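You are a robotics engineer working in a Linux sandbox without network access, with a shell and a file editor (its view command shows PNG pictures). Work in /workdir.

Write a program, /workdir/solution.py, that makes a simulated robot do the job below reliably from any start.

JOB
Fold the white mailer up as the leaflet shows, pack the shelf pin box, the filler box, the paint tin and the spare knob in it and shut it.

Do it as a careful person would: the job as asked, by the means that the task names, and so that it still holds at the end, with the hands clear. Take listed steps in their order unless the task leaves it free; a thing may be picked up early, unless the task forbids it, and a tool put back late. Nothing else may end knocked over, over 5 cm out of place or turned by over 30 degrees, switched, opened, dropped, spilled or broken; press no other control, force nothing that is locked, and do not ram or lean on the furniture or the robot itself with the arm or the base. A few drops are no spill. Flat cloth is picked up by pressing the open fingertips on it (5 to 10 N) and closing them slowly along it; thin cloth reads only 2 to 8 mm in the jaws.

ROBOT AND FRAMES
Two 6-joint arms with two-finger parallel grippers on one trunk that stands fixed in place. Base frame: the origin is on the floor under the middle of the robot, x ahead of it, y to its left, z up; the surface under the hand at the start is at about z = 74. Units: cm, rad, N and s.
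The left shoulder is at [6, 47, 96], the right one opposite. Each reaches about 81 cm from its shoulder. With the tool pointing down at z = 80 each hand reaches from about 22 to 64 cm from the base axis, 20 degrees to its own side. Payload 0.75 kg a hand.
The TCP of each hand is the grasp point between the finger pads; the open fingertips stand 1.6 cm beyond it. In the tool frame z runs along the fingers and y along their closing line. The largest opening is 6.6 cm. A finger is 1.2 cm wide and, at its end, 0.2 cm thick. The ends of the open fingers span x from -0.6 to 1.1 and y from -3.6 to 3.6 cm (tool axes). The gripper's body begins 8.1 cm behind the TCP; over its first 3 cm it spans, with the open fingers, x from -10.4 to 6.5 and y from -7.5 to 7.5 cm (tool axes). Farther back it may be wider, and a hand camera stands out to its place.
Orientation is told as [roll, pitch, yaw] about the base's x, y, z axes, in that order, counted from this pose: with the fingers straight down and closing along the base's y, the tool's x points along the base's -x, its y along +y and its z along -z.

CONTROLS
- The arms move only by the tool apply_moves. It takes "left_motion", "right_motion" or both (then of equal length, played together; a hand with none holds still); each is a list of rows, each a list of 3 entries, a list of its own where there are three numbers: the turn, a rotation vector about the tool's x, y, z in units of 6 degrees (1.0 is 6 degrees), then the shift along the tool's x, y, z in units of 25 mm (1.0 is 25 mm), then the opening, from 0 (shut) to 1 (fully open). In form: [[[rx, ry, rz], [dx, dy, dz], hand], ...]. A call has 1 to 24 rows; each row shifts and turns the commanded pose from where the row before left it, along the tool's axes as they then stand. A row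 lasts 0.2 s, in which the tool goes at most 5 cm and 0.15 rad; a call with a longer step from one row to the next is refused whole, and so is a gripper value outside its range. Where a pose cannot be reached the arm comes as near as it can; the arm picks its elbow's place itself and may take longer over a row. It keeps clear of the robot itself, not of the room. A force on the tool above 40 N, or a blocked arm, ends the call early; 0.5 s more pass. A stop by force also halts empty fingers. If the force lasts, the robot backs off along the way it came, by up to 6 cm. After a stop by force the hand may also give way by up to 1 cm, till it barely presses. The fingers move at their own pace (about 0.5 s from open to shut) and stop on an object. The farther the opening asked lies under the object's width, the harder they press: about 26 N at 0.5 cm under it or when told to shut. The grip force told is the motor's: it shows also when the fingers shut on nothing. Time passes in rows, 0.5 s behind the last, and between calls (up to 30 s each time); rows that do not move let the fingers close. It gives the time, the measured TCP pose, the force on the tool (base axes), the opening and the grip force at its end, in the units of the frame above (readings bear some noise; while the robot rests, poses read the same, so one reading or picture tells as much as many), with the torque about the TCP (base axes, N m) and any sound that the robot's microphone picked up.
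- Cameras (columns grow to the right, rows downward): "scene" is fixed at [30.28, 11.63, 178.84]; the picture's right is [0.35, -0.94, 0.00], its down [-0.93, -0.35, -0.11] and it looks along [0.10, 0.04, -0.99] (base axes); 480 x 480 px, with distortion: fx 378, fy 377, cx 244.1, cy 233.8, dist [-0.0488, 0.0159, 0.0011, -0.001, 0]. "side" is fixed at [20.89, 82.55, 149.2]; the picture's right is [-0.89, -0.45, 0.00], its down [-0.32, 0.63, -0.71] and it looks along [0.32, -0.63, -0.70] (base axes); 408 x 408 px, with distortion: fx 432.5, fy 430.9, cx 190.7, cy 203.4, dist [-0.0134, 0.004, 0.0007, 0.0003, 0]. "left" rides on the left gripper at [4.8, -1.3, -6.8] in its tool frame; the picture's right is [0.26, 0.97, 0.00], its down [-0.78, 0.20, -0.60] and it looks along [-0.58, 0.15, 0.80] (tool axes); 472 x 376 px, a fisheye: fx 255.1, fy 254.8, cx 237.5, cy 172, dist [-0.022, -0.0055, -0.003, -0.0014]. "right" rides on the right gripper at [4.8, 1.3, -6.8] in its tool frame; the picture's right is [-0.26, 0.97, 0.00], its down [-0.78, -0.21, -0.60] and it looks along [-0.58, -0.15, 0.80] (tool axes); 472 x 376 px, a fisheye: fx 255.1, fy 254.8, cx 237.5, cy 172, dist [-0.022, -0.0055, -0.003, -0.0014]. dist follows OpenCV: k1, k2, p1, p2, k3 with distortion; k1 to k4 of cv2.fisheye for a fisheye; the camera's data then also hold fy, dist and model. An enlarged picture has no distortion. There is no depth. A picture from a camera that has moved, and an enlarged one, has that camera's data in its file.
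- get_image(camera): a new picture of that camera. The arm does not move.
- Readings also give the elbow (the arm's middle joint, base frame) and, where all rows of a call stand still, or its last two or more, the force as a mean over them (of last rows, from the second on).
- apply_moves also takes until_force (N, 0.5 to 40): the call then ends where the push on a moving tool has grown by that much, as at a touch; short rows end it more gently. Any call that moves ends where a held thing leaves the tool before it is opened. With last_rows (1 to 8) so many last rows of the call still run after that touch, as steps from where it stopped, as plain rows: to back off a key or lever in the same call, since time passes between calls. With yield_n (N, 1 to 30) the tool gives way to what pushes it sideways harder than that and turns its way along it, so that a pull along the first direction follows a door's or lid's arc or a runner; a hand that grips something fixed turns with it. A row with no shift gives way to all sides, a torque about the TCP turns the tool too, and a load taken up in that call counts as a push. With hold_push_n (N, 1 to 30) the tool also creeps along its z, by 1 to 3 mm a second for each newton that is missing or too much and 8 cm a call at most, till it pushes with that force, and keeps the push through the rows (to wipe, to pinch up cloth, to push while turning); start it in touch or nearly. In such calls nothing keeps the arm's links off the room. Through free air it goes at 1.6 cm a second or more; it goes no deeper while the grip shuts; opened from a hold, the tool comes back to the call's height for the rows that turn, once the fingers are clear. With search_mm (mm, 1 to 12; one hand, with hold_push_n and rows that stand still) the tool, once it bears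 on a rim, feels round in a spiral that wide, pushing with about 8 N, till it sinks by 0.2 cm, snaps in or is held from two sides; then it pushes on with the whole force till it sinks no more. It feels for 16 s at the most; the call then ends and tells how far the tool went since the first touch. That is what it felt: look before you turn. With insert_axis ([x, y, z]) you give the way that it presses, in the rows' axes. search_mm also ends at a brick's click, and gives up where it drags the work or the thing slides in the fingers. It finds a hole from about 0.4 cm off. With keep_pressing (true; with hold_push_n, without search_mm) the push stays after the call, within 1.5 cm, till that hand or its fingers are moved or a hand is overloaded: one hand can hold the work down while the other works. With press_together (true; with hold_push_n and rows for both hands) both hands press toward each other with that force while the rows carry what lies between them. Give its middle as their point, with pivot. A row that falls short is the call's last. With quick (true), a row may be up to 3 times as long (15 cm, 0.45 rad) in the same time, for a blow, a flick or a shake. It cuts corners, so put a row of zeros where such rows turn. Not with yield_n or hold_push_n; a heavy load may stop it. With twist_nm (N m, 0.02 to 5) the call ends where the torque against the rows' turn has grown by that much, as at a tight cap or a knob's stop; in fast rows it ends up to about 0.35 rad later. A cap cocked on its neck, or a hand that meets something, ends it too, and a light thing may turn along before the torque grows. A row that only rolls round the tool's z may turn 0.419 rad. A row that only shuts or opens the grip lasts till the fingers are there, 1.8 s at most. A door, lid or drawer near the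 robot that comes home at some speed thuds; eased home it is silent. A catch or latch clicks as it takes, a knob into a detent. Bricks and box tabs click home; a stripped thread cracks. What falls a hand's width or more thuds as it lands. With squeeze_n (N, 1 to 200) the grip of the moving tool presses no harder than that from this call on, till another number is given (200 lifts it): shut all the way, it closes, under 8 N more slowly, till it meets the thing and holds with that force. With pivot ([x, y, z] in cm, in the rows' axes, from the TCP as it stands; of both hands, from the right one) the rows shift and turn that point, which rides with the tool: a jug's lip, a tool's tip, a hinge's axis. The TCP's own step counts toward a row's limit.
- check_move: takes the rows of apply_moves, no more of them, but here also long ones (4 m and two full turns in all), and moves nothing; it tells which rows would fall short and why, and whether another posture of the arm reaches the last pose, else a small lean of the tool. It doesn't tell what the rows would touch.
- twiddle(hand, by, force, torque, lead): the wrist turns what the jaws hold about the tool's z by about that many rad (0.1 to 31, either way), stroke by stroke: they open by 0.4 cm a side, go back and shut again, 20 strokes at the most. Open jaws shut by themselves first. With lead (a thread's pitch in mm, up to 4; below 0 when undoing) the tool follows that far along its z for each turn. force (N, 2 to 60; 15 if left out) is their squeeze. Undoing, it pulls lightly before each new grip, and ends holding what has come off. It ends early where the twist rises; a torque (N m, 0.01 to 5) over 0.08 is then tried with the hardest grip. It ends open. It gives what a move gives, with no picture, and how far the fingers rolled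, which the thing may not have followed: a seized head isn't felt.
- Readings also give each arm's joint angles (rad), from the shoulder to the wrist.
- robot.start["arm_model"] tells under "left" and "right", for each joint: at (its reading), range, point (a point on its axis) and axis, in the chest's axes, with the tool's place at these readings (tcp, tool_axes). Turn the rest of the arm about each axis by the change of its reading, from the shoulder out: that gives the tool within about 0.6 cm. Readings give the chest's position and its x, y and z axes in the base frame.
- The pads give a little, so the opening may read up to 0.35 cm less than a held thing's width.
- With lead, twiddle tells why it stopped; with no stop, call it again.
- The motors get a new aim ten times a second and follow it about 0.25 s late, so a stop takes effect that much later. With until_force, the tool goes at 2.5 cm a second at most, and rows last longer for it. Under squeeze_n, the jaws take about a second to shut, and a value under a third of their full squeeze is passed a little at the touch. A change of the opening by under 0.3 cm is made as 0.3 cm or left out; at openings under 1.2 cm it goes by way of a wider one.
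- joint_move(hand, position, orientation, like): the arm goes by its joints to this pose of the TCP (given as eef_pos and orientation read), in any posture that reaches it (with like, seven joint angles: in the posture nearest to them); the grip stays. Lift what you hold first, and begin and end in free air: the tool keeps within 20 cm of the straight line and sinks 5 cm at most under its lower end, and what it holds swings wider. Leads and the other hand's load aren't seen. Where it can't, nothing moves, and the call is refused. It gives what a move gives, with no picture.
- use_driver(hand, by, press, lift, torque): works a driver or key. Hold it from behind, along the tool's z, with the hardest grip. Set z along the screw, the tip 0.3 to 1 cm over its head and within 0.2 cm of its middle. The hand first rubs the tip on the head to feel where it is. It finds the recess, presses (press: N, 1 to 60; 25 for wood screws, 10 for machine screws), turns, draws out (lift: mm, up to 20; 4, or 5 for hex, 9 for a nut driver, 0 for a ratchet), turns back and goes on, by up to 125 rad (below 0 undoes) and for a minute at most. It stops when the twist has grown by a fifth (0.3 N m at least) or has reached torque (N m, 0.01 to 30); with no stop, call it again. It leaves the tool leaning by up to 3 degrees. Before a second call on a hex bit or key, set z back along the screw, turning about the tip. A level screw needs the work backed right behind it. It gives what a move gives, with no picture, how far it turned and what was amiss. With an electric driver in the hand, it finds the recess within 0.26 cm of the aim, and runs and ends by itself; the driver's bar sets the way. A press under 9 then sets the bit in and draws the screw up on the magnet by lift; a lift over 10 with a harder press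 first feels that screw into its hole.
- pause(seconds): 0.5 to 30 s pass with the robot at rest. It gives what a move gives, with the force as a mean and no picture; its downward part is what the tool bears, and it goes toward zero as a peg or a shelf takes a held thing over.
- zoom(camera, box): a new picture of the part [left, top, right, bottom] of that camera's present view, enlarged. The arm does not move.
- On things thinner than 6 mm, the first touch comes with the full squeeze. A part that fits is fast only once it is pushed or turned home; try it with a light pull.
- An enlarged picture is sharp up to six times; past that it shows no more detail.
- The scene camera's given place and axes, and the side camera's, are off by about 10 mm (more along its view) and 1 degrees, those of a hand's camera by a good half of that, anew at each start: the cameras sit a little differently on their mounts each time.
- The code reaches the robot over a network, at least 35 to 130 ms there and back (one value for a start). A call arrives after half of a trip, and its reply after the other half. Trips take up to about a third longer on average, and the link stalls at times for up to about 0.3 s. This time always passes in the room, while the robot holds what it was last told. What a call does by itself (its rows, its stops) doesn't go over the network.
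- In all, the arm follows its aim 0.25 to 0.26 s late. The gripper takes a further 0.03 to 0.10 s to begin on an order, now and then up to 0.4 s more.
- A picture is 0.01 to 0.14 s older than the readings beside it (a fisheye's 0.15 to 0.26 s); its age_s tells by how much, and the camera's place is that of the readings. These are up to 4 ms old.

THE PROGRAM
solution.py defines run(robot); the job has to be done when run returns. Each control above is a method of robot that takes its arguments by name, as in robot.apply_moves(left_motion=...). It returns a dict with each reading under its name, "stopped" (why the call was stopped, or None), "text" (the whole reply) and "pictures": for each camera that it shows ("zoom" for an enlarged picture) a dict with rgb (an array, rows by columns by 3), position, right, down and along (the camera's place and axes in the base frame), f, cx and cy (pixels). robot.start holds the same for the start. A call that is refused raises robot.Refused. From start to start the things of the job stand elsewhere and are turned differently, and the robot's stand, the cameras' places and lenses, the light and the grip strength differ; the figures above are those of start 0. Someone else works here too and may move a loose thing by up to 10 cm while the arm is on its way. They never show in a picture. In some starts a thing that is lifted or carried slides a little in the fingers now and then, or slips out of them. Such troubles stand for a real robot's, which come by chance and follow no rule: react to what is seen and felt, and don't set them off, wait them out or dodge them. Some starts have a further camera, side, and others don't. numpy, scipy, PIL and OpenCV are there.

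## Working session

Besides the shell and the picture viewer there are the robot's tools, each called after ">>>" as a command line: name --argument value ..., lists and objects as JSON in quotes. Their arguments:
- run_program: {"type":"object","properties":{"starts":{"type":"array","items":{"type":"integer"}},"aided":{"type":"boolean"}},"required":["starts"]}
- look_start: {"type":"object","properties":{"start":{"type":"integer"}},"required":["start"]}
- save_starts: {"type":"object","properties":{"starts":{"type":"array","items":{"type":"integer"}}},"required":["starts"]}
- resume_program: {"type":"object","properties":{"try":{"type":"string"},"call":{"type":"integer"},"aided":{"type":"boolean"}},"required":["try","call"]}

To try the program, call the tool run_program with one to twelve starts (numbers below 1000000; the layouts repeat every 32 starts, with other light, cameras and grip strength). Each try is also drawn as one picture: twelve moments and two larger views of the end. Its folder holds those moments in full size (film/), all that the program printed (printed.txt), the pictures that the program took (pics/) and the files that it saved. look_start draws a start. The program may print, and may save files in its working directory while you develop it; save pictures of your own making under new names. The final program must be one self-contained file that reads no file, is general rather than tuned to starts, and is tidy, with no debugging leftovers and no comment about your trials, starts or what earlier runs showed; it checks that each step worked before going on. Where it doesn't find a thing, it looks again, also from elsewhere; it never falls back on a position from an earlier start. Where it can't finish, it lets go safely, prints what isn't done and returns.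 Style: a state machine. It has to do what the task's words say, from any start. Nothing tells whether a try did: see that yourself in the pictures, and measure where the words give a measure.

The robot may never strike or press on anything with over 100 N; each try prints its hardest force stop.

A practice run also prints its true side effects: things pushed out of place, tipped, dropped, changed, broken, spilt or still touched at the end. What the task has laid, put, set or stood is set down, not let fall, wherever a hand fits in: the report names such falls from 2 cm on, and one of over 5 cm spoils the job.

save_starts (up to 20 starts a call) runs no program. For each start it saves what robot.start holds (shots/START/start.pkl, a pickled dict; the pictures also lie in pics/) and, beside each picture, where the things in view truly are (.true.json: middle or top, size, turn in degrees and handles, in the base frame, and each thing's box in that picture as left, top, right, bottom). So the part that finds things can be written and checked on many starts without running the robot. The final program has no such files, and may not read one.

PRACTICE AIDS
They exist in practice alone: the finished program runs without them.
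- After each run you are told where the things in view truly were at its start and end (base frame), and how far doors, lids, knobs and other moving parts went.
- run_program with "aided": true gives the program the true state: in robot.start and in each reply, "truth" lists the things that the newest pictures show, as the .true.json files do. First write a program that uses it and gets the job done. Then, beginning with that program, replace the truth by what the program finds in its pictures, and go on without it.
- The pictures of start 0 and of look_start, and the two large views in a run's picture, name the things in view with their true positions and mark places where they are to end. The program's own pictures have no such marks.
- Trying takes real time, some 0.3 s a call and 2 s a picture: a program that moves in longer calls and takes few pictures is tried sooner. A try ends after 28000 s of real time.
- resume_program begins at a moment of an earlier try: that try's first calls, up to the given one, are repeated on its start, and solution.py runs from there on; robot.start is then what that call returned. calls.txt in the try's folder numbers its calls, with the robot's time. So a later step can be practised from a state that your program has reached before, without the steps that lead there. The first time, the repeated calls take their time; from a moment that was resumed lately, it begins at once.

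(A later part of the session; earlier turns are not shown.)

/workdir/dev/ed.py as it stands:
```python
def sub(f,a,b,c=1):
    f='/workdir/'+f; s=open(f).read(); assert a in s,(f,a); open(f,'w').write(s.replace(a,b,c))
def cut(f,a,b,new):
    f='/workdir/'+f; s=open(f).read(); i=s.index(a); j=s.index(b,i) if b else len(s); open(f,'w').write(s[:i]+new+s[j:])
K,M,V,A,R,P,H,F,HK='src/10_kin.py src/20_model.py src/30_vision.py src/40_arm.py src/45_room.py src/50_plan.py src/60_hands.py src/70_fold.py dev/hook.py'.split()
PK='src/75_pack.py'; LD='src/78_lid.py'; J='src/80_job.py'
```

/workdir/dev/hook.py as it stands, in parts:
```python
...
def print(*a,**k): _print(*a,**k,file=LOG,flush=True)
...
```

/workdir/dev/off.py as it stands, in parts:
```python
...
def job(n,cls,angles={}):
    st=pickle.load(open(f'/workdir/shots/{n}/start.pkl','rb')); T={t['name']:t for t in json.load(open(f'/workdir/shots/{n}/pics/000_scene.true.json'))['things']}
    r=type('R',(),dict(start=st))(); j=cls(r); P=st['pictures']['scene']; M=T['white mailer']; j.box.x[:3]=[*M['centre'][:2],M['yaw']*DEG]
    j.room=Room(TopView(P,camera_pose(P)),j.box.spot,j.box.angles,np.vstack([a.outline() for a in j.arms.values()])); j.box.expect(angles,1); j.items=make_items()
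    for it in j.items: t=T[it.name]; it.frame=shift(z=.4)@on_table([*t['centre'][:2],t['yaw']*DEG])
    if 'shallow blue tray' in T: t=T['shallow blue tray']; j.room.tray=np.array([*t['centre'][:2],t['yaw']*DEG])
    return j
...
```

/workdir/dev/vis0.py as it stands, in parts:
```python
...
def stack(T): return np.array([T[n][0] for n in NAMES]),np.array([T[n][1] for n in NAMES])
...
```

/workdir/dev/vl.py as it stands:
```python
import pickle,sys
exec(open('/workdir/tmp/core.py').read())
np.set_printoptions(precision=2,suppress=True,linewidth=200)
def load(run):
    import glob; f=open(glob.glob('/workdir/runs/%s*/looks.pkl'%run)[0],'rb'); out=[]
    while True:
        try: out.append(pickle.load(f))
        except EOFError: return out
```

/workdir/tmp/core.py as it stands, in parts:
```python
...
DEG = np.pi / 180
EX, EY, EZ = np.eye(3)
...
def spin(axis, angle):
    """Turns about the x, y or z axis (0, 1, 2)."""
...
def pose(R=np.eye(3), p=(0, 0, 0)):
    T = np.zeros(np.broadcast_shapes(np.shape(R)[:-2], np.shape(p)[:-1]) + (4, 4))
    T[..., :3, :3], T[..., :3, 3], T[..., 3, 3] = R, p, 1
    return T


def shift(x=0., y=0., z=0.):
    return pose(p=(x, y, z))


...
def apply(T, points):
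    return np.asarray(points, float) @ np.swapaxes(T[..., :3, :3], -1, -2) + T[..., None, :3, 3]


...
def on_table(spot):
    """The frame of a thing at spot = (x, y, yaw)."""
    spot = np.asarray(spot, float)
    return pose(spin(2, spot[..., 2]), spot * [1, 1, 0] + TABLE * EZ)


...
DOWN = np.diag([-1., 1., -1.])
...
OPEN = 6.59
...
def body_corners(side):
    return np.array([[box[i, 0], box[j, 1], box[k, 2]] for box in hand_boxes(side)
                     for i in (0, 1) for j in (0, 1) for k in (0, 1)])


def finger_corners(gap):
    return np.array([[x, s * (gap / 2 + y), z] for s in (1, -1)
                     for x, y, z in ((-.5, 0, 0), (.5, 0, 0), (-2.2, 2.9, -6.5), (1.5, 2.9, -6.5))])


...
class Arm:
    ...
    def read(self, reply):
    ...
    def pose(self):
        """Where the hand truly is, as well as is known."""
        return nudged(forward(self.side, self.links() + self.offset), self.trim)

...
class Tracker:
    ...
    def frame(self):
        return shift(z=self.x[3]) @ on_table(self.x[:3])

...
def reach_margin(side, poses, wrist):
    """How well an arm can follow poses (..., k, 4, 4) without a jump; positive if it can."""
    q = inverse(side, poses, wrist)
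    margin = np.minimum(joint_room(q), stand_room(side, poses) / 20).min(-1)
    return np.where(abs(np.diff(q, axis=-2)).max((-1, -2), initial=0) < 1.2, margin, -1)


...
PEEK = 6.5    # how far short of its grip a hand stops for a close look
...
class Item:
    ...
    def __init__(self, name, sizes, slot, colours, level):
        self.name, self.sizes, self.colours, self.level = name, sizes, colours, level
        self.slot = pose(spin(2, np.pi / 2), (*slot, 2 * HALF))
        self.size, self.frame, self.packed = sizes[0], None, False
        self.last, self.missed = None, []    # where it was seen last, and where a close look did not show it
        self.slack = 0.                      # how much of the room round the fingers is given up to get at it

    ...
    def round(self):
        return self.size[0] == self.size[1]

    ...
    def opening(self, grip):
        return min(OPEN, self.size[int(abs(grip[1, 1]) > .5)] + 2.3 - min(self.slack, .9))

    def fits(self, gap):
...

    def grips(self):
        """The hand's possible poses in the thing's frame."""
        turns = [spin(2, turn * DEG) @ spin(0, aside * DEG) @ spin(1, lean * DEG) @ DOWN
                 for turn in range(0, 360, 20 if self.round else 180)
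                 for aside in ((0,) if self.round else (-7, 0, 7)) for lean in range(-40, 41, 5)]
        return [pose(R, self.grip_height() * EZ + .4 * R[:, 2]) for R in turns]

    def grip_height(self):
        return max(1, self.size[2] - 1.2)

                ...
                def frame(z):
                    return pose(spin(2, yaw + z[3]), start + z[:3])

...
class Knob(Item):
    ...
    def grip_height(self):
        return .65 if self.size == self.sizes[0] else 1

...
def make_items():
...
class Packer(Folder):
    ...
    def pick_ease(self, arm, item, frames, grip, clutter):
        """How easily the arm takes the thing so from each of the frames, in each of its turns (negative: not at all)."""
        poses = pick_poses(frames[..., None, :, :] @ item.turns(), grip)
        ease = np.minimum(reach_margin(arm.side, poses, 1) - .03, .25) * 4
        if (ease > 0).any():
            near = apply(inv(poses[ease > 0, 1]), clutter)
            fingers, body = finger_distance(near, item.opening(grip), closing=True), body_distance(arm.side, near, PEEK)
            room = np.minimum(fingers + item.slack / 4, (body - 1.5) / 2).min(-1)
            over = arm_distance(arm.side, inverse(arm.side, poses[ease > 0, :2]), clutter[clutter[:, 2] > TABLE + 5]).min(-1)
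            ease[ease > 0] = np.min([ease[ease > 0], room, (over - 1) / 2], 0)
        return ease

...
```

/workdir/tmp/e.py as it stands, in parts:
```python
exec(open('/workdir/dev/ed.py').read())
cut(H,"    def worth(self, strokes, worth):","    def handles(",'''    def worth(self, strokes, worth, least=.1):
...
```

```bash
cd /workdir && python - <<'E'
exec(open('/workdir/dev/ed.py').read())
sub(PK,"""        return min(OPEN, self.size[int(abs(grip[1, 1]) > .5)] + 2.3 - min(self.slack, .9))
""","""        askew = 0 if self.round else abs(grip[0, 1])
        return min(OPEN, self.size[1] + 3.5 * askew + 2.3 - min(self.slack, .9))
""")
sub(PK,"self.slack = 0.                      # how much of the room round the fingers is given up to get at it","self.slack = 0.                      # how much room, round the fingers and in the joints, is given up to get at it")
sub(PK,"reach_margin(arm.side, poses, 1) - .03, .25) * 4","reach_margin(arm.side, poses, 1) - .03 + min(item.slack, .8) / 10, .25) * 4")
sub(PK,"""    def grips(self):
        \"\"\"The hand's possible poses in the thing's frame.\"\"\"
        turns = [spin(2, turn * DEG) @ spin(0, aside * DEG) @ spin(1, lean * DEG) @ DOWN
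                 for turn in range(0, 360, 20 if self.round else 180)
                 for aside in ((0,) if self.round else (-7, 0, 7)) for lean in range(-40, 41, 5)]
        return [pose(R, self.grip_height() * EZ + .4 * R[:, 2]) for R in turns]
""","""    def grip(self, turn, lean, aside=0):
        \"\"\"A pose of the hand in the thing's frame, by angles in degrees.\"\"\"
        R = spin(2, turn * DEG) @ spin(0, aside * DEG) @ spin(1, lean * DEG) @ DOWN
        return pose(R, self.grip_height() * EZ + .4 * R[:, 2])

    def grips(self):
        return [self.grip(turn, lean, aside) for turn in range(0, 360, 20 if self.round else 180)
                for aside in ((0,) if self.round else (-7, 0, 7)) for lean in range(-40, 41, 5)]
""")
E
cat src/[1-8]*.py > tmp/core.py; cat > dev/q4.py <<'E'
exec(open('/workdir/dev/off.py').read())
for it in make_items()[1:3]:
  for lean in (-60,-55,-50,-45,-40,40,45,50,55,60):
    g=it.grip(0,lean); print(it.name,lean,apply(g,body_corners('left'))[:,2].min().round(1),apply(g,finger_corners(5))[:,2].min().round(2),'cam',apply(g@shift(z=-PEEK),[(4.8,-1.3,-8.4)])[0].round(1))
E
OMP_NUM_THREADS=1 python dev/q4.py
```

```text
spare knob -60 -0.7 0.02 cam [-15.   -1.3   3.7]
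spare knob -55 0.2 0.01 cam [-14.6  -1.3   5. ]
spare knob -50 1.0 0.01 cam [-14.2  -1.3   6.3]
spare knob -45 1.9 0.01 cam [-13.6  -1.3   7.5]
spare knob -40 2.8 0.02 cam [-13.   -1.3   8.7]
spare knob 40 1.8 0.02 cam [ 5.6 -1.3 14.8]
spare knob 45 0.5 0.01 cam [ 6.9 -1.3 14.3]
spare knob 50 -0.8 0.01 cam [ 8.  -1.3 13.6]
spare knob 55 -2.1 0.01 cam [ 9.1 -1.3 12.9]
spare knob 60 -3.4 0.02 cam [10.2 -1.3 12.1]
filler box -60 -0.4 0.37 cam [-15.   -1.3   4.1]
filler box -55 0.5 0.36 cam [-14.6  -1.3   5.4]
filler box -50 1.4 0.36 cam [-14.2  -1.3   6.6]
filler box -45 2.3 0.36 cam [-13.6  -1.3   7.9]
filler box -40 3.1 0.37 cam [-13.   -1.3   9. ]
filler box 40 2.2 0.37 cam [ 5.6 -1.3 15.2]
filler box 45 0.9 0.36 cam [ 6.9 -1.3 14.6]
filler box 50 -0.4 0.36 cam [ 8.  -1.3 14. ]
filler box 55 -1.7 0.36 cam [ 9.1 -1.3 13.2]
filler box 60 -3.0 0.37 cam [10.2 -1.3 12.4]
```

```bash
cd /workdir && cat > dev/q4.py <<'E'
exec(open('/workdir/dev/off.py').read())
j=job(4,Job); far=np.array([[200,0,80.]])
for name,leans,turns,slack in (('old',range(-40,41,10),(0,),0),('askew',range(-40,41,10),(0,-15,15,-30,30),.3),('askew,slack',range(-40,41,10),(0,-15,15,-30,30),.9),('45',[-45,*range(-40,41,10)],(0,-15,15,-30,30,-42,42),.9)):
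  it=j.items[2]; it.slack=slack; print(name)
  for x in range(64,47,-2):
    F=on_table(np.stack(np.meshgrid([x],np.arange(-20,21,4),np.arange(0,180,20)*DEG,indexing='ij'),-1)[0])
    e=np.max([j.pick_ease(a,it,F,it.grip(t,l),far).max(-1) for a in j.arms.values() for t in turns for l in leans],0)
    print(x,''.join(' %d'%v for v in (e>0).sum(1)))
E
OMP_NUM_THREADS=1 python dev/q4.py > tmp/o.txt; split -l 10 tmp/o.txt tmp/oo; paste tmp/ooa? | expand -t 28
```

```text
old                         askew                       askew,slack                 45
64  6 4 4 2 0 0 0 2 4 4 6   64  9 8 7 6 0 0 0 6 7 8 9   64  9 8 8 6 2 0 2 6 8 8 9   64  9 9 8 8 6 0 6 8 8 9 9
62  6 6 4 3 1 0 1 3 4 6 6   62  9 8 8 7 5 0 5 7 8 8 9   62  9 9 8 7 5 0 5 7 8 9 9   62  9 9 9 8 7 0 7 8 9 9 9
60  7 6 6 4 3 0 3 4 6 6 7   60  9 9 8 7 7 0 7 7 8 9 9   60  9 9 9 8 7 9 7 8 9 9 9   60  9 9 9 9 8 9 8 9 9 9 9
58  9 8 6 5 3 4 3 5 6 8 9   58  9 9 9 9 7 9 7 9 9 9 9   58  9 9 9 9 7 9 7 9 9 9 9   58  9 9 9 9 9 9 9 9 9 9 9
56  9 9 7 5 5 6 5 5 7 9 9   56  9 9 9 9 7 9 7 9 9 9 9   56  9 9 9 9 9 9 9 9 9 9 9   56  9 9 9 9 9 9 9 9 9 9 9
54  9 9 8 7 7 8 7 7 8 9 9   54  9 9 9 9 9 9 9 9 9 9 9   54  9 9 9 9 9 9 9 9 9 9 9   54  9 9 9 9 9 9 9 9 9 9 9
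52  9 9 9 7 9 9 9 7 9 9 9   52  9 9 9 9 9 9 9 9 9 9 9   52  9 9 9 9 9 9 9 9 9 9 9   52  9 9 9 9 9 9 9 9 9 9 9
50  9 9 9 9 9 9 9 9 9 9 9   50  9 9 9 9 9 9 9 9 9 9 9   50  9 9 9 9 9 9 9 9 9 9 9   50  9 9 9 9 9 9 9 9 9 9 9
48  9 9 9 9 9 9 9 9 9 9 9   48  9 9 9 9 9 9 9 9 9 9 9   48  9 9 9 9 9 9 9 9 9 9 9   48  9 9 9 9 9 9 9 9 9 9 9
```

```bash
cd /workdir && cmp solution.py keep/solution_102.py && echo same && wc -l src/*.py && diff -r src keep/src_102
```

```text
same
   223 src/10_kin.py
   142 src/20_model.py
   308 src/30_vision.py
   318 src/40_arm.py
   112 src/45_room.py
   127 src/50_plan.py
   459 src/60_hands.py
   246 src/70_fold.py
   384 src/75_pack.py
   111 src/78_lid.py
   214 src/80_job.py
  2644 total
diff -r src/75_pack.py keep/src_102/75_pack.py
29c29
<         self.slack = 0.                      # how much room, round the fingers and in the joints, is given up to get at it
---
>         self.slack = 0.                      # how much of the room round the fingers is given up to get at it
43,44c43
<         askew = 0 if self.round else abs(grip[0, 1])
<         return min(OPEN, self.size[1] + 3.5 * askew + 2.3 - min(self.slack, .9))
---
>         return min(OPEN, self.size[int(abs(grip[1, 1]) > .5)] + 2.3 - min(self.slack, .9))
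58,62d56
<     def grip(self, turn, lean, aside=0):
<         """A pose of the hand in the thing's frame, by angles in degrees."""
<         R = spin(2, turn * DEG) @ spin(0, aside * DEG) @ spin(1, lean * DEG) @ DOWN
<         return pose(R, self.grip_height() * EZ + .4 * R[:, 2])
< 
64,65c58,62
<         return [self.grip(turn, lean, aside) for turn in range(0, 360, 20 if self.round else 180)
<                 for aside in ((0,) if self.round else (-7, 0, 7)) for lean in range(-40, 41, 5)]
---
>         """The hand's possible poses in the thing's frame."""
>         turns = [spin(2, turn * DEG) @ spin(0, aside * DEG) @ spin(1, lean * DEG) @ DOWN
>                  for turn in range(0, 360, 20 if self.round else 180)
>                  for aside in ((0,) if self.round else (-7, 0, 7)) for lean in range(-40, 41, 5)]
>         return [pose(R, self.grip_height() * EZ + .4 * R[:, 2]) for R in turns]
188c185
<         ease = np.minimum(reach_margin(arm.side, poses, 1) - .03 + min(item.slack, .8) / 10, .25) * 4
---
>         ease = np.minimum(reach_margin(arm.side, poses, 1) - .03, .25) * 4
```

```bash
cd /workdir && cat src/75_pack.py
```

```text
# ---------------------------------------------------------------- the things to pack

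WOOD = np.array([1.15, .97, .72])    # the table's colour in white light
PEEK = 6.5    # how far short of its grip a hand stops for a close look
COMPASS = np.c_[np.cos(np.arange(24) * 15 * DEG), np.sin(np.arange(24) * 15 * DEG)]


def tints(picture, camera, clear, bare):
    """How warm, how green and how bright each pixel is, gauged by the wood at the bare points of the table."""
    rgb = cv2.GaussianBlur(picture['rgb'].astype(np.float32), (0, 0), 1.2)
    pixels = 6 * np.unique(np.round(project(picture, camera, bare[np.linalg.norm(bare - camera[:3, 3], axis=1) < 55]) / 6), axis=0)
    wood = np.vstack([sample(rgb, pixels)[sample(clear, pixels) > .99], 200 * WOOD]) + 1
    wood = np.where(wood[:, 1:2] > 248, 1.85 * wood[:, 2:] * WOOD, wood)    # of overexposed wood only the blue tells anything
    wood = wood[wood[:, 0] > .6 * np.percentile(wood[:, 0], 80)]
    rgb = np.log(rgb / np.median(wood[np.argsort(wood[:, 2] / wood[:, 0])[:len(wood) * 3 // 4 + 1]], 0) * WOOD + .03)
    return rgb[..., 0] - rgb[..., 2], rgb[..., 1] - rgb[..., ::2].mean(2), rgb.mean(2)


class Item:
    """A thing to pack. Its frame lies under its middle, with x along it; sizes lists the ways in which it can lie."""

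    def __init__(self, name, sizes, slot, colours, level):
        self.name, self.sizes, self.colours, self.level = name, sizes, colours, level
        self.slot = pose(spin(2, np.pi / 2), (*slot, 2 * HALF))
        self.size, self.frame, self.packed = sizes[0], None, False
        self.last, self.missed = None, []    # where it was seen last, and where a close look did not show it
        self.slack = 0.                      # how much room, round the fingers and in the joints, is given up to get at it

    @property
    def round(self):
        return self.size[0] == self.size[1]

    @property
    def upended(self):
        return self.size[2] > 5

    def misses(self, point):
        return sum(np.linalg.norm(point[:2] - place) < 3 for place in self.missed)

    def opening(self, grip):
        askew = 0 if self.round else abs(grip[0, 1])
        return min(OPEN, self.size[1] + 3.5 * askew + 2.3 - min(self.slack, .9))

    def fits(self, gap):
        return gap < OPEN - .3 and any(abs(gap - width) < .7 for width in self.size[:2])

    def outline(self, size=None):
        length, width, height = size or self.size
        ring = COMPASS if length == width else COMPASS / abs(COMPASS).max(1, keepdims=True)
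        return np.vstack([np.insert(ring * [length / 2, width / 2], 2, z, 1) for z in (0, height)])

    def turns(self):
        """The turns about the upright that leave its shape as it is."""
        return pose(spin(2, np.arange(0, 360, 20 if self.round else 180) * DEG))

    def grip(self, turn, lean, aside=0):
        """A pose of the hand in the thing's frame, by angles in degrees."""
        R = spin(2, turn * DEG) @ spin(0, aside * DEG) @ spin(1, lean * DEG) @ DOWN
        return pose(R, self.grip_height() * EZ + .4 * R[:, 2])

    def grips(self):
        return [self.grip(turn, lean, aside) for turn in range(0, 360, 20 if self.round else 180)
                for aside in ((0,) if self.round else (-7, 0, 7)) for lean in range(-40, 41, 5)]

    def grip_height(self):
        return max(1, self.size[2] - 1.2)

    def blobs(self, tint, clear):
        """The pixels of each patch that has this thing's colour."""
        for mask in self.colours(*tint):
            mask = cv2.morphologyEx((mask * clear).astype(np.uint8), cv2.MORPH_CLOSE, disc(3))
            cv2.drawContours(mask, [c for c in cv2.findContours(mask, cv2.RETR_LIST, cv2.CHAIN_APPROX_NONE)[0] if len(c) < 100], -1, 1, 3)
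            count, labels, stats, _ = cv2.connectedComponentsWithStats(opened(mask, 9).astype(np.uint8))
            for k in range(1, count):
                if 120 < stats[k, 4] < 15000 and self.level[0] < np.median(tint[2][labels == k]) < self.level[1]:
                    yield np.argwhere(labels == k)[:, ::-1]

    def find(self, picture, camera, clear, tint, near, room):
        """Fits the thing's silhouette to each such patch on the table and takes the best and nearest fit, if it is good."""
        table, fits = project(picture, camera, GRID).reshape(-1, 2), []
        for blob in self.blobs(tint, clear):
            start = GRID.reshape(-1, 3)[np.linalg.norm(table - blob.mean(0), axis=1).argmin()]
            extent, scale = (blob @ COMPASS.T).max(0), np.linalg.norm(start - camera[:3, 3]) / picture['f']
            away, area = np.linalg.norm(start[:2] - near[:2]), len(blob) * scale ** 2 / (self.sizes[0][0] * self.sizes[0][1])
            if away > 28 or start[0] < room.front - 2 or not .3 < area < 2.2:
                continue
            start = start + TRAY_FLOOR * under_tray(room.tray, [start])[0] * EZ
            for size, yaw in itertools.product(self.sizes, (0, .8, 1.6, 2.4)):
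                def frame(z):
                    return pose(spin(2, yaw + z[3]), start + z[:3])

                def misfit(z):
                    pixels = project(picture, camera, apply(frame(z), self.outline(size)))
                    return np.r_[((pixels @ COMPASS.T).max(0) + z[4] - extent) * scale, 1.5 * z[2], .3 * z[4]]
                fit = least_squares(misfit, np.zeros(5), max_nfev=15)
                odd = .12 * (size != self.sizes[0]) + .006 * away + .05 * self.misses(start)
                fits.append((np.sqrt(fit.cost / 12) + odd, size, frame(fit.x)))
        error, size, frame = min(fits, key=lambda fit: fit[0], default=(np.inf, None, None))
        if error < .35:
            self.size, self.frame, self.last, self.error = size, frame, frame[:3, 3], error
        return error < .35


class Knob(Item):
    """Stands on its wide head, with its narrow foot up."""

    def outline(self, size=None):
        points = super().outline(size)
        if (size or self.size) == self.sizes[0]:
            points = np.where(points[:, 2:] > 0, points * [.57, .57, 1], points + .55 * EZ)
        return points

    def grip_height(self):
        return .65 if self.size == self.sizes[0] else 1

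    def fits(self, gap):
        return .7 < gap < 3.5


def make_items():
    def plain(warm, green, level):
        return (warm > np.where(level > -.3, -.22, -.14)) & (abs(green) < .12) & ((warm < .32) | (level < -1.5))

    def lettered(mask, speck=1):
        return [mask, cv2.morphologyEx(opened(mask, speck).astype(np.uint8), cv2.MORPH_CLOSE, disc(13))]

    def silver(warm, green, level):
        mask = plain(warm, green, level)
        return lettered(mask, 5) + [mask & (warm < .1), mask & (warm < .2) & (level > -.2)]    # white card is warmer, or in shade

    def orange(warm, green, _):
        sure = warm - 4 * green > .6
        return [sure, binary_propagation(sure, mask=warm > -.08)]

    return [Item('paint tin', [(3.5, 3.5, 2.2), (3.5, 2.2, 3.5)], (-.5, 2.5), silver, (-.85, 9)),
            Knob('spare knob', [(3, 3, 2.2), (2.8, 2.2, 2.7)], (-.4, -1.5), lambda *c: [plain(*c), plain(*c) & (c[2] < -1.3)], (-9, -.75)),
            Item('filler box', [(7.2, 2.4, 1.8), (7.2, 1.8, 2.4), (2.4, 1.8, 7.2)], (-4.2, .1), orange, (-9, 9)),
            Item('shelf pin box', [(5.2, 3.6, 2), (5.2, 2, 3.6), (3.6, 2, 5.2)], (3.8, -.2), lambda *c: lettered(c[1] > .17), (-9, 9))]


def lean_of(grip):
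    return tuple(grip[2, :2].round(2))


def pick_poses(frames, grip):
    """Where the hand looks from, where it grips and how far it lifts."""
    at = frames @ grip
    return np.stack([at @ shift(z=-PEEK), at, shift(z=7) @ at], -3)


def jointly(a, b):
    """The ease of two steps together, which is a little under that of the harder one."""
    return np.where(np.minimum(a, b) > 0, a * b / (np.hypot(a, b) + 1e-9), np.minimum(a, b))


class Packer(Folder):

    def __init__(self, robot):
        super().__init__(robot)
        self.items = make_items()
        self.carried = None    # the hand's side, the thing and where it was gripped

    def place_strokes(self, item, side):
        """The ways in which a hand can lower the thing into its slot."""
        others = [apply(other.slot, other.outline()) for other in self.items if other.packed]
        strokes, gap = [], item.size[1] + .5
        for grip in item.grips():
            T = shift(z=.2) @ item.slot @ grip
            stroke = Stroke([shift(0, -5, 10) @ T, shift(z=7.5) @ T, T], gap, self.box.angles, ('floor',), grip=grip)
            stroke.ease = min([stroke.clearance(side) - .3] + [finger_distance(apply(inv(T), p), gap).min() + .5 for p in others])
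            if stroke.ease > 0:
                strokes.append(stroke)
        return strokes

    def clutter(self, item):
        """Points on everything around the thing, and under what overhangs."""
        rim = along_lines([np.vstack([TRAY, TRAY[:1]])[:, :2] * .97], 1)[0] + 1.25 * EZ
        mailer, mesh = card(self.box.angles), np.array([1.8, 1.8, 2])
        mailer = np.unique(np.round(np.vstack([mailer, mailer * [1, 1, .5]]) / mesh).astype(int), axis=0) * mesh
        return np.vstack([apply(on_table(self.room.tray), rim), self.room.tall[self.room.tall[:, 1] < 30], apply(self.box.frame, mailer)]
                         + [apply(other.frame, other.outline()[::2]) for other in self.items if other is not item and other.frame is not None])

    def pick_ease(self, arm, item, frames, grip, clutter):
        """How easily the arm takes the thing so from each of the frames, in each of its turns (negative: not at all)."""
        poses = pick_poses(frames[..., None, :, :] @ item.turns(), grip)
        ease = np.minimum(reach_margin(arm.side, poses, 1) - .03 + min(item.slack, .8) / 10, .25) * 4
        if (ease > 0).any():
            near = apply(inv(poses[ease > 0, 1]), clutter)
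            fingers, body = finger_distance(near, item.opening(grip), closing=True), body_distance(arm.side, near, PEEK)
            room = np.minimum(fingers + item.slack / 4, (body - 1.5) / 2).min(-1)
            over = arm_distance(arm.side, inverse(arm.side, poses[ease > 0, :2]), clutter[clutter[:, 2] > TABLE + 5]).min(-1)
            ease[ease > 0] = np.min([ease[ease > 0], room, (over - 1) / 2], 0)
        return ease

    def best_pick(self, arm, item, frame, grip, clutter):
        """The best of those for one frame, and the frame turned to suit."""
        ease = self.pick_ease(arm, item, frame, grip, clutter)
        return ease.max(), frame @ item.turns()[ease.argmax()]

    def place_options(self, arm, item):
        """For each lean of the grip, the arm's easiest way to lower the thing into its slot, and how easy it is."""
        frame = self.box.frame
        options = [(min(4 * (self.margin(arm, stroke, frame) - .03), .3 + stroke.ease), stroke) for stroke in self.place_strokes(item, arm.side)]
        options = sorted([option for option in options if option[0] > 0 and self.is_free(arm, option[1], frame)], key=lambda option: option[0])
        return list({lean_of(stroke.grip): (ease, stroke) for ease, stroke in options}.values())

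    def best_transfer(self, arm, item, options, clutter):
        """The arm's easiest way to pack the thing: its ease, its stroke and the frame to pick from."""
        ways = [(jointly(ease, pick_ease), stroke, turned) for ease, stroke in options
                for pick_ease, turned in [self.best_pick(arm, item, item.frame, stroke.grip, clutter)]]
        return max(ways, key=lambda way: way[0] + .3 * way[1].ease * (way[0] > 0), default=(-1, None, None))

    def best_relay(self, giver, item, options, clutter):
        """How this arm can set the thing down for the other to pack: the frame to pick from, the grip and that place."""
        for turn in (0, np.pi / 2)[:1 + (item.size[0] < OPEN - 1 and item.slack > .5)]:    # by its ends, it barely fits the jaws
            grips = pose(spin(2, turn)) @ list({lean_of(grip): grip for grip in item.grips() if abs(grip[1, 1]) > .999}.values())
            picks = [(ease, frame, grip) for grip in grips for ease, frame in [self.best_pick(giver, item, item.frame, grip, clutter)] if ease > 0]
            if picks and options:
                break
        else:
            return None
        spots = np.meshgrid(np.arange(self.room.front + 6, 52, 2), np.arange(-16, 21, 2), np.arange(0, 1 if item.round else 180, 30) * DEG)
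        places = shift(z=.2) @ on_table(np.stack(spots, -1).reshape(-1, 3))
        beside = abs(apply(inv(places), clutter[clutter[:, 2] < TABLE + 5])[..., :2]) - np.divide(item.size[:2], 2)
        places = places[np.maximum(*columns(beside)).min(1) > max(1.3, 2.2 - 1.5 * item.slack)]
        eases = np.max([jointly(ease, self.pick_ease(giver.partner, item, places, stroke.grip, clutter).max(1)) for ease, stroke in options], 0)
        places, eases = places[eases > .09], eases[eases > .09]
        if not len(places):
            return None
        eases = np.array([jointly(jointly(eases, ease), self.pick_ease(giver, item, places, grip, clutter).max(1)) for ease, _, grip in picks])
        i, k = np.unravel_index((eases + .5 * (eases > 0) * [[abs(grip[2, 2])] for _, _, grip in picks]).argmax(), eases.shape)
        _, frame, grip = picks[i]
        return (frame, grip, self.best_pick(giver, item, places[k], grip, clutter)[1]) if eases[i, k] > 0 else None

    def spot_items(self, arm, items, near):
        """Takes a picture with this hand; gives those of the things that it shows."""
        picture = arm.picture()
        view = picture, arm.pose() @ arm.mount, clear_of_fingers(picture, arm.mount)
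        tint = tints(*view, GRID[(self.room.free > 3) & (abs(GRID[..., 0] - self.room.front - 21) < 18)])
        self.spot_tray(*view, tint[0])
        return [item for item in items if item.find(*view, tint, near, self.room)]

    def spot_tray(self, picture, camera, clear, warm):
        view, was = TopView(picture, camera), self.room.tray
        evidence = view.seen * sample(clear * (warm < -.3) - clear * (warm > .3), view.pixels)
        spot, score = view.find(evidence, [TRAY], was, 14, was[2] + np.arange(-30, 31, 3) * DEG)
        if score > .52:
            self.room.place_tray(spot)

    def seek(self, item):
        """Looks for a thing where it was last, in the tray, and all round; one that is nowhere else fell into the mailer."""
        tray = self.room.tray[:2]
        last = tray if item.last is None else item.last[:2]
        for place in [last, tray, *(last + 11 * COMPASS[::4]), self.box.spot[:2], *(last + 24 * COMPASS[2::4])]:
            arm = self.right if place[1] < 6 else self.left
            poses = self.vantages(arm, np.r_[place, TABLE], 29, 34)[0]
            if len(poses):
                self.make_room(arm)
                self.travel(arm, min(poses[:25], key=lambda T: (T @ arm.mount)[2, :3] @ SIGHT), OPEN, 1)
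                if item in self.spot_items(arm, [other for other in self.items if other.frame is None and not other.packed], place):
                    return
        item.packed = item.last is not None and self.over_mailer(item.last, 2)
        if not item.packed:
            item.missed = []
            raise Trouble('the %s is not in sight' % item.name)

    def take(self, arm, item, frame, grip):
        """Looks at the thing from close by and picks it up; False if it has to be planned for anew."""
        self.make_room(arm)
        for _ in range(4):
            self.travel(arm, pick_poses(frame, grip)[0], OPEN, 1)
            if not self.spot_items(arm, [item], frame[:, 3]):
                item.missed.append(frame[:2, 3])
                if item.misses(frame[:, 3]) > 2:    # it has been seen here again and again from farther off
                    break
                item.frame = None
            if item.frame is None or item.upended:
                return False
            aimed_at, frame = frame, min(item.frame @ item.turns(), key=lambda F: np.linalg.norm(F[:3, 0] - frame[:3, 0]))
            if np.linalg.norm(gap_between(aimed_at, frame) * [1, 1, 1, 5, 5, 5]) < 1.5:
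                break
            if self.pick_ease(arm, item, frame, grip, self.clutter(item))[0] < -.15:
                return False
        _, at, lifted = pick_poses(frame, grip)
        item.frame = None
        for T in (at @ shift(z=-2.5), at):
            arm.line(T, item.opening(grip), speed=1.2)
            if not arm.settle():
                raise Trouble('something is in the way to the %s' % item.name)
        arm.jaws(0, 10, 7)
        if not item.fits(arm.gap):
            raise Trouble('the %s is not between the fingers' % item.name)
        arm.gripping, item.offset = True, shift(*(inv(at) @ arm.pose())[:3, 3] * [1, 0, 1])
        self.carried = arm.side, item, at
        self.note('taken', arm=arm, snap=False)
        arm.line(lifted)
        return True

    def put_down(self, arm, item, poses):
        """Goes down through the poses and lets go, making sure first that the thing is still held."""
        for T, speed in zip(poses[-2:], (2, 1)):
            bore = arm.force[2]
            arm.line(T @ item.offset, speed=speed)
            if not item.fits(arm.gap):
                raise Trouble('the %s has slipped out' % item.name)
            if arm.force[2] < max(bore, 0) + 10:
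                arm.settle()
        arm.gripping, self.carried = False, None
        arm.jaws(arm.gap + .8)
        self.note('put', arm=arm)
        arm.line(shift(z=8) @ arm.aimed_pose())

    def put_back(self):
        """After trouble on the way: sets a thing that is still held down where it came from, or notes where it fell."""
        side, item, at = self.carried
        arm = self.arms[side]
        arm.wait(1)
        item.last, item.missed = arm.pose()[:3, 3], []
        if item.fits(arm.gap):
            arm.resync()
            arm.gripping, item.last = True, at[:3, 3]
            self.travel(arm, shift(z=7) @ at, 0, 1)
            self.put_down(arm, item, [shift(z=7) @ at, at])
        self.carried = None

    def tip_over(self, item, clutter):
        """Lays a box that has come to stand on its end flat again, with one finger of the open hand."""
        ways = []
        for arm, grip, toward in itertools.product(self.arms.values(), item.grips(), (-6, 6)):
            frames = item.frame @ np.array([np.eye(4), shift(0, toward, 1.6)])
            ease = self.pick_ease(arm, item, frames, grip, clutter)[:, 0].min()
            ways.append((jointly(ease, np.linalg.norm(clutter[:, :2] - frames[1, :2, 3], axis=1).min() / 10), arm, frames @ grip))
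        ease, arm, (first, last) = max(ways, key=lambda way: way[0])
        if ease > 0:
            self.make_room(arm)
            self.travel(arm, first @ shift(z=-PEEK), OPEN, 1)
            item.frame = None
            for T in (first, last, shift(z=7) @ last):
                arm.line(T, speed=1.2)
        return ease > 0

    def over_mailer(self, point, margin=0.):
        return within(PANELS['floor'].outline, apply(inv(self.box.frame), [point])[:, :2], -margin)[0]

    def pack(self, item):
        """Takes the thing a step nearer to its slot: finds it, packs it, hands it over or brings the mailer to suit."""
        if item.frame is None:
            return self.seek(item)
        clutter = self.clutter(item)
        if item.upended and self.tip_over(item, clutter):
            return
        options = {arm: [] if item.upended else self.place_options(arm, item) for arm in self.arms.values()}
        (ease, stroke, frame), arm = max([(self.best_transfer(arm, item, options[arm], clutter), arm) for arm in options],
                                         key=lambda way: way[0][0])
        if ease > 0:
            if self.take(arm, item, frame, stroke.grip):
                self.travel(arm, self.box.frame @ stroke.poses[0], 0, 1)
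                self.box.disturb(.4, 1.5)
                if not self.box.look(arm):
                    self.box.disturb(3, 8)
                    self.overview(arm)
                    self.travel(arm, self.box.frame @ stroke.poses[0], 0, 1)
                self.put_down(arm, item, self.box.frame @ stroke.poses)
                item.packed = True
            return
        if self.over_mailer(item.frame[:3, 3]):
            item.slot, item.frame, item.packed = inv(self.box.frame) @ item.frame, None, True
            return
        for arm in (self.right, self.left):
            way = self.best_relay(arm, item, options[arm.partner], clutter)
            if way:
                frame, grip, place = way
                if self.take(arm, item, frame, grip):
                    poses = pick_poses(place, grip)[:0:-1]
                    self.travel(arm, poses[0], 0, 1)
                    self.put_down(arm, item, poses)
                    item.frame = place
                return
        strokes = self.place_strokes(item, 'left')
        item.frame, item.slack = None if item.slack else item.frame, item.slack + .3
        self.make_room(self.left)
        self.bring(strokes, self.suitable(strokes) * (SPOTS[..., 1] > min(self.box.spot[1] + 9, 36)))
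```

```bash
cd /workdir && cat src/80_job.py
```

```text
# ---------------------------------------------------------------- the job

class GiveUp(Exception):
    """A part of the job has been tried often enough."""


class Job(Closer):
    """The state machine. A state makes one stroke at a time, and names the next state once its part is seen to be done."""

    PARTS = {'prepare': 'getting ready', 'find': 'finding the mailer', 'stand_walls': 'standing the front and back walls up',
             'turn_ears': 'turning the ears in', 'close_sides': 'closing the sides', 'pack_things': 'packing the things',
             'fold_wings': "folding the lid's wings", 'fold_tuck': 'folding the tuck flap', 'shut_lid': 'shutting the lid',
             'press_sides': 'pressing the sides home'}

    def __init__(self, robot):
        super().__init__(robot)
        self.state, self.upset = 'prepare', None
        self.tries = collections.Counter()
        self.folded = set()

    def attempt(self, what, most):
        self.tries[what] += 1
        if self.tries[what] > most:
            raise GiveUp('too many tries (%s)' % what)

    def unfolded(self, names, least, most_tries):
        """The first of these creases that has not yet been seen at the least angle; late tries are judged more mildly."""
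        for name in names:
            late = self.tries[name] >= most_tries - 1
            if self.box.angles[name] > least - 6 * late and (late or self.box.doubt[name] < 7.5):
                self.folded.add(name)
            if name not in self.folded:
                self.attempt(name, most_tries)
                return name
        return None

    def sprung(self, names, least):
        """Those of the creases that are now under the least angle, and so have to be folded again."""
        sprung = {name for name in names if self.box.angles[name] < least}
        self.folded -= sprung
        return sprung

    def sides(self):
        """The mailer's sides, that toward the left arm first."""
        return 'RL' if np.sin(self.box.spot[2]) > 0 else 'LR'

    # the states

    def prepare(self):
        for arm in self.arms.values():
            arm.calibrate()
        return 'find'

    def find(self):
        self.survey(np.array([46, 28]), 32 + 10 * self.setbacks, np.arange(-180, 180, 5) * DEG)
        return 'stand_walls'

    def stand_walls(self):
        angles, wall = self.box.angles, self.unfolded(['front', 'back'], 73, 13)
        if wall is None:
            return 'turn_ears'
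        ears = [wall + ' ear ' + n for n in SIGN]
        ear = max(ears, key=angles.get)
        strokes = self.wall_strokes(angles, wall, ear[-1])
        if angles[wall] > 30:
            self.bend(self.choose(strokes))
        elif angles[ear] > RAISED and (self.handles(angles) or any(self.possible(self.fitting(strokes), self.box.frame, .08))):
            self.bend(self.choose(strokes, lambda: [self.wall_strokes({**angles, wall: 38, ear: 31}, wall, ear[-1])]))
        else:
            self.pry(self.best_pry(ears))
        return 'stand_walls'

    def turn_ears(self):
        angles = self.box.angles
        ear = self.unfolded([wall + ' ear ' + n for n in self.sides() for wall in ('back', 'front')], 73, 5)
        if ear is None:
            return 'close_sides'
        n = ear[-1]

        def later():
            groups = [self.ear_strokes({**angles, ear: 88}, 'front', n)] if ear.startswith('back') else []
            if 'front ear ' + OPPOSITE[n] in self.folded:
                groups += [self.tilt_strokes({**angles, **dict.fromkeys(EARS, 88)}, side) for side in SIGN]
            return groups
        self.sweep(self.choose(self.ear_strokes(angles, PANELS[ear].parent, n), later))
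        return 'turn_ears'

    def close_sides(self):
        angles = self.box.angles
        n = next((n for n in self.sides() if 'outer ' + n not in self.box.locked), None)
        if n is None:
            return 'pack_things'
        outer, top, inner = (angles[name] for name in side_names(n))
        if outer > 80 and top + inner > 150:
            self.box.lock(closed_side(n))
            return 'close_sides'
        if self.sprung(EARS, 62):
            return 'turn_ears'
        self.sprung(['outer ' + n], 15)
        flat = self.unfolded(['outer ' + n, 'outer ' + OPPOSITE[n]], 15, 5)
        if flat:
            self.bend(self.choose(self.tilt_strokes(angles, flat[-1]), lambda: [self.tilt_strokes(angles, OPPOSITE[flat[-1]])]), 0)
        else:
            self.attempt('side ' + n, 5)
            self.roll(self.choose((self.reroll_strokes if top > 25 else self.roll_strokes)(angles, n)))
        return 'close_sides'

    def pack_things(self):
        item = next((item for item in self.items if not item.packed), None)
        if item is None:
            return 'fold_wings'
        self.attempt(item.name, 16)
        self.pack(item)
        return 'pack_things'

    def fold_wings(self):
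        angles, wing = self.box.angles, self.unfolded(['wing ' + n for n in self.sides()], 88, 5)
        if wing is None:
            return 'fold_tuck'
        if angles[wing] < 15:
            self.bend(self.choose(self.crease_strokes(angles, wing[-1]), lambda: [self.wing_strokes({**angles, wing: 33}, wing[-1])]), 0)
            return 'fold_wings'
        ready = {**angles, wing: 95}
        last = 'wing ' + OPPOSITE[wing[-1]] in self.folded
        self.sweep(self.choose(self.wing_strokes(angles, wing[-1], 161 if angles[wing] < 70 else 170),
                               lambda: [self.tuck_strokes(ready), self.shut_strokes({**ready, 'tuck': 60})] if last else []))
        return 'fold_wings'

    def fold_tuck(self):
        angles = self.box.angles
        if not self.unfolded(['tuck'], 42, 5):
            return 'shut_lid'
        shuts = self.shut_strokes({**angles, 'tuck': 60})
        self.choose(shuts, lambda: [self.tuck_strokes(angles)])    # a folded tuck leaves little room to drag the mailer by
        self.bend(self.choose(self.tuck_strokes(angles), lambda: [shuts], modest=True), 5)
        return 'fold_tuck'

    def shut_lid(self):
        if self.box.angles['lid'] < 30 and self.sprung(['wing L', 'wing R'], 76):
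            return 'fold_wings'
        self.attempt('lid', 6)
        return 'press_sides' if self.shut(self.choose(self.shut_strokes(self.box.angles), modest=True)) else 'shut_lid'

    def press_sides(self):
        """A side whose tabs have clicked in may still stand a little proud of the lid."""
        n = next((n for n in self.sides() if 'top ' + n not in self.folded), None)
        if n is None:
            self.check(self.left, 6)
            return None if self.box.angles['lid'] > 83 else 'shut_lid'
        strokes = self.fitting(self.ridge_strokes(self.box.angles, n))
        stroke = next(self.possible(strokes, self.box.frame, .02), None)
        if stroke:
            self.press(stroke)
        self.folded.add('top ' + n)
        return 'press_sides'

    # trouble

    def let_all_go(self):
        if self.carried:
            self.put_back()
        for arm in self.arms.values():
            if arm.reading[2, 3] < TABLE + 16 or arm.gripping:
                self.back_off(arm)

    def recover(self):
        """Frees the hands and finds the mailer and its folds anew, if need be with the scene camera."""
        box, was = self.box, self.box.spot.copy()
        self.let_all_go()
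        if self.room is None or self.setbacks > 2:
            for arm in self.arms.values():
                self.park(arm)
        if self.room is not None:
            self.make_room(self.left)
            try:
                self.check(self.left, 18, 3, 10)
            except Trouble:
                self.park(self.left)
                self.survey(box.spot, 22, box.spot[2] + np.arange(-60, 61, 5) * DEG * min(self.setbacks, 3))
        self.sure = isinstance(self.upset, Unseen) and np.linalg.norm((box.spot - was) * [1, 1, 15]) < 1.2
        self.upset = None

    def step(self):
        try:
            if self.upset:
                self.recover()
            self.state = getattr(self, self.state)()
            self.setbacks, self.sure = 0, False
        except GiveUp:
            raise
        except Exception as trouble:
            print('Trouble while %s: %s' % (self.PARTS[self.state], trouble))
            self.upset, self.setbacks = trouble, self.setbacks + 1
            self.attempt(self.PARTS[self.state], 9)

    def run(self):
        try:
            while self.state:
                self.step()
            print('The mailer is folded, packed and shut.')
        except GiveUp as why:
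            parts = list(self.PARTS)
            print('Giving up after %s. Not done: %s.' % (why, '; '.join(self.PARTS[part] for part in parts[parts.index(self.state):])))
        for last_step in [self.let_all_go] * bool(self.state) + [lambda: self.make_room(self.right), lambda: self.make_room(self.left)]:
            try:
                last_step()
            except Exception as trouble:
                print('While drawing the hands back:', trouble)


def run(robot):
    Job(robot).run()
```

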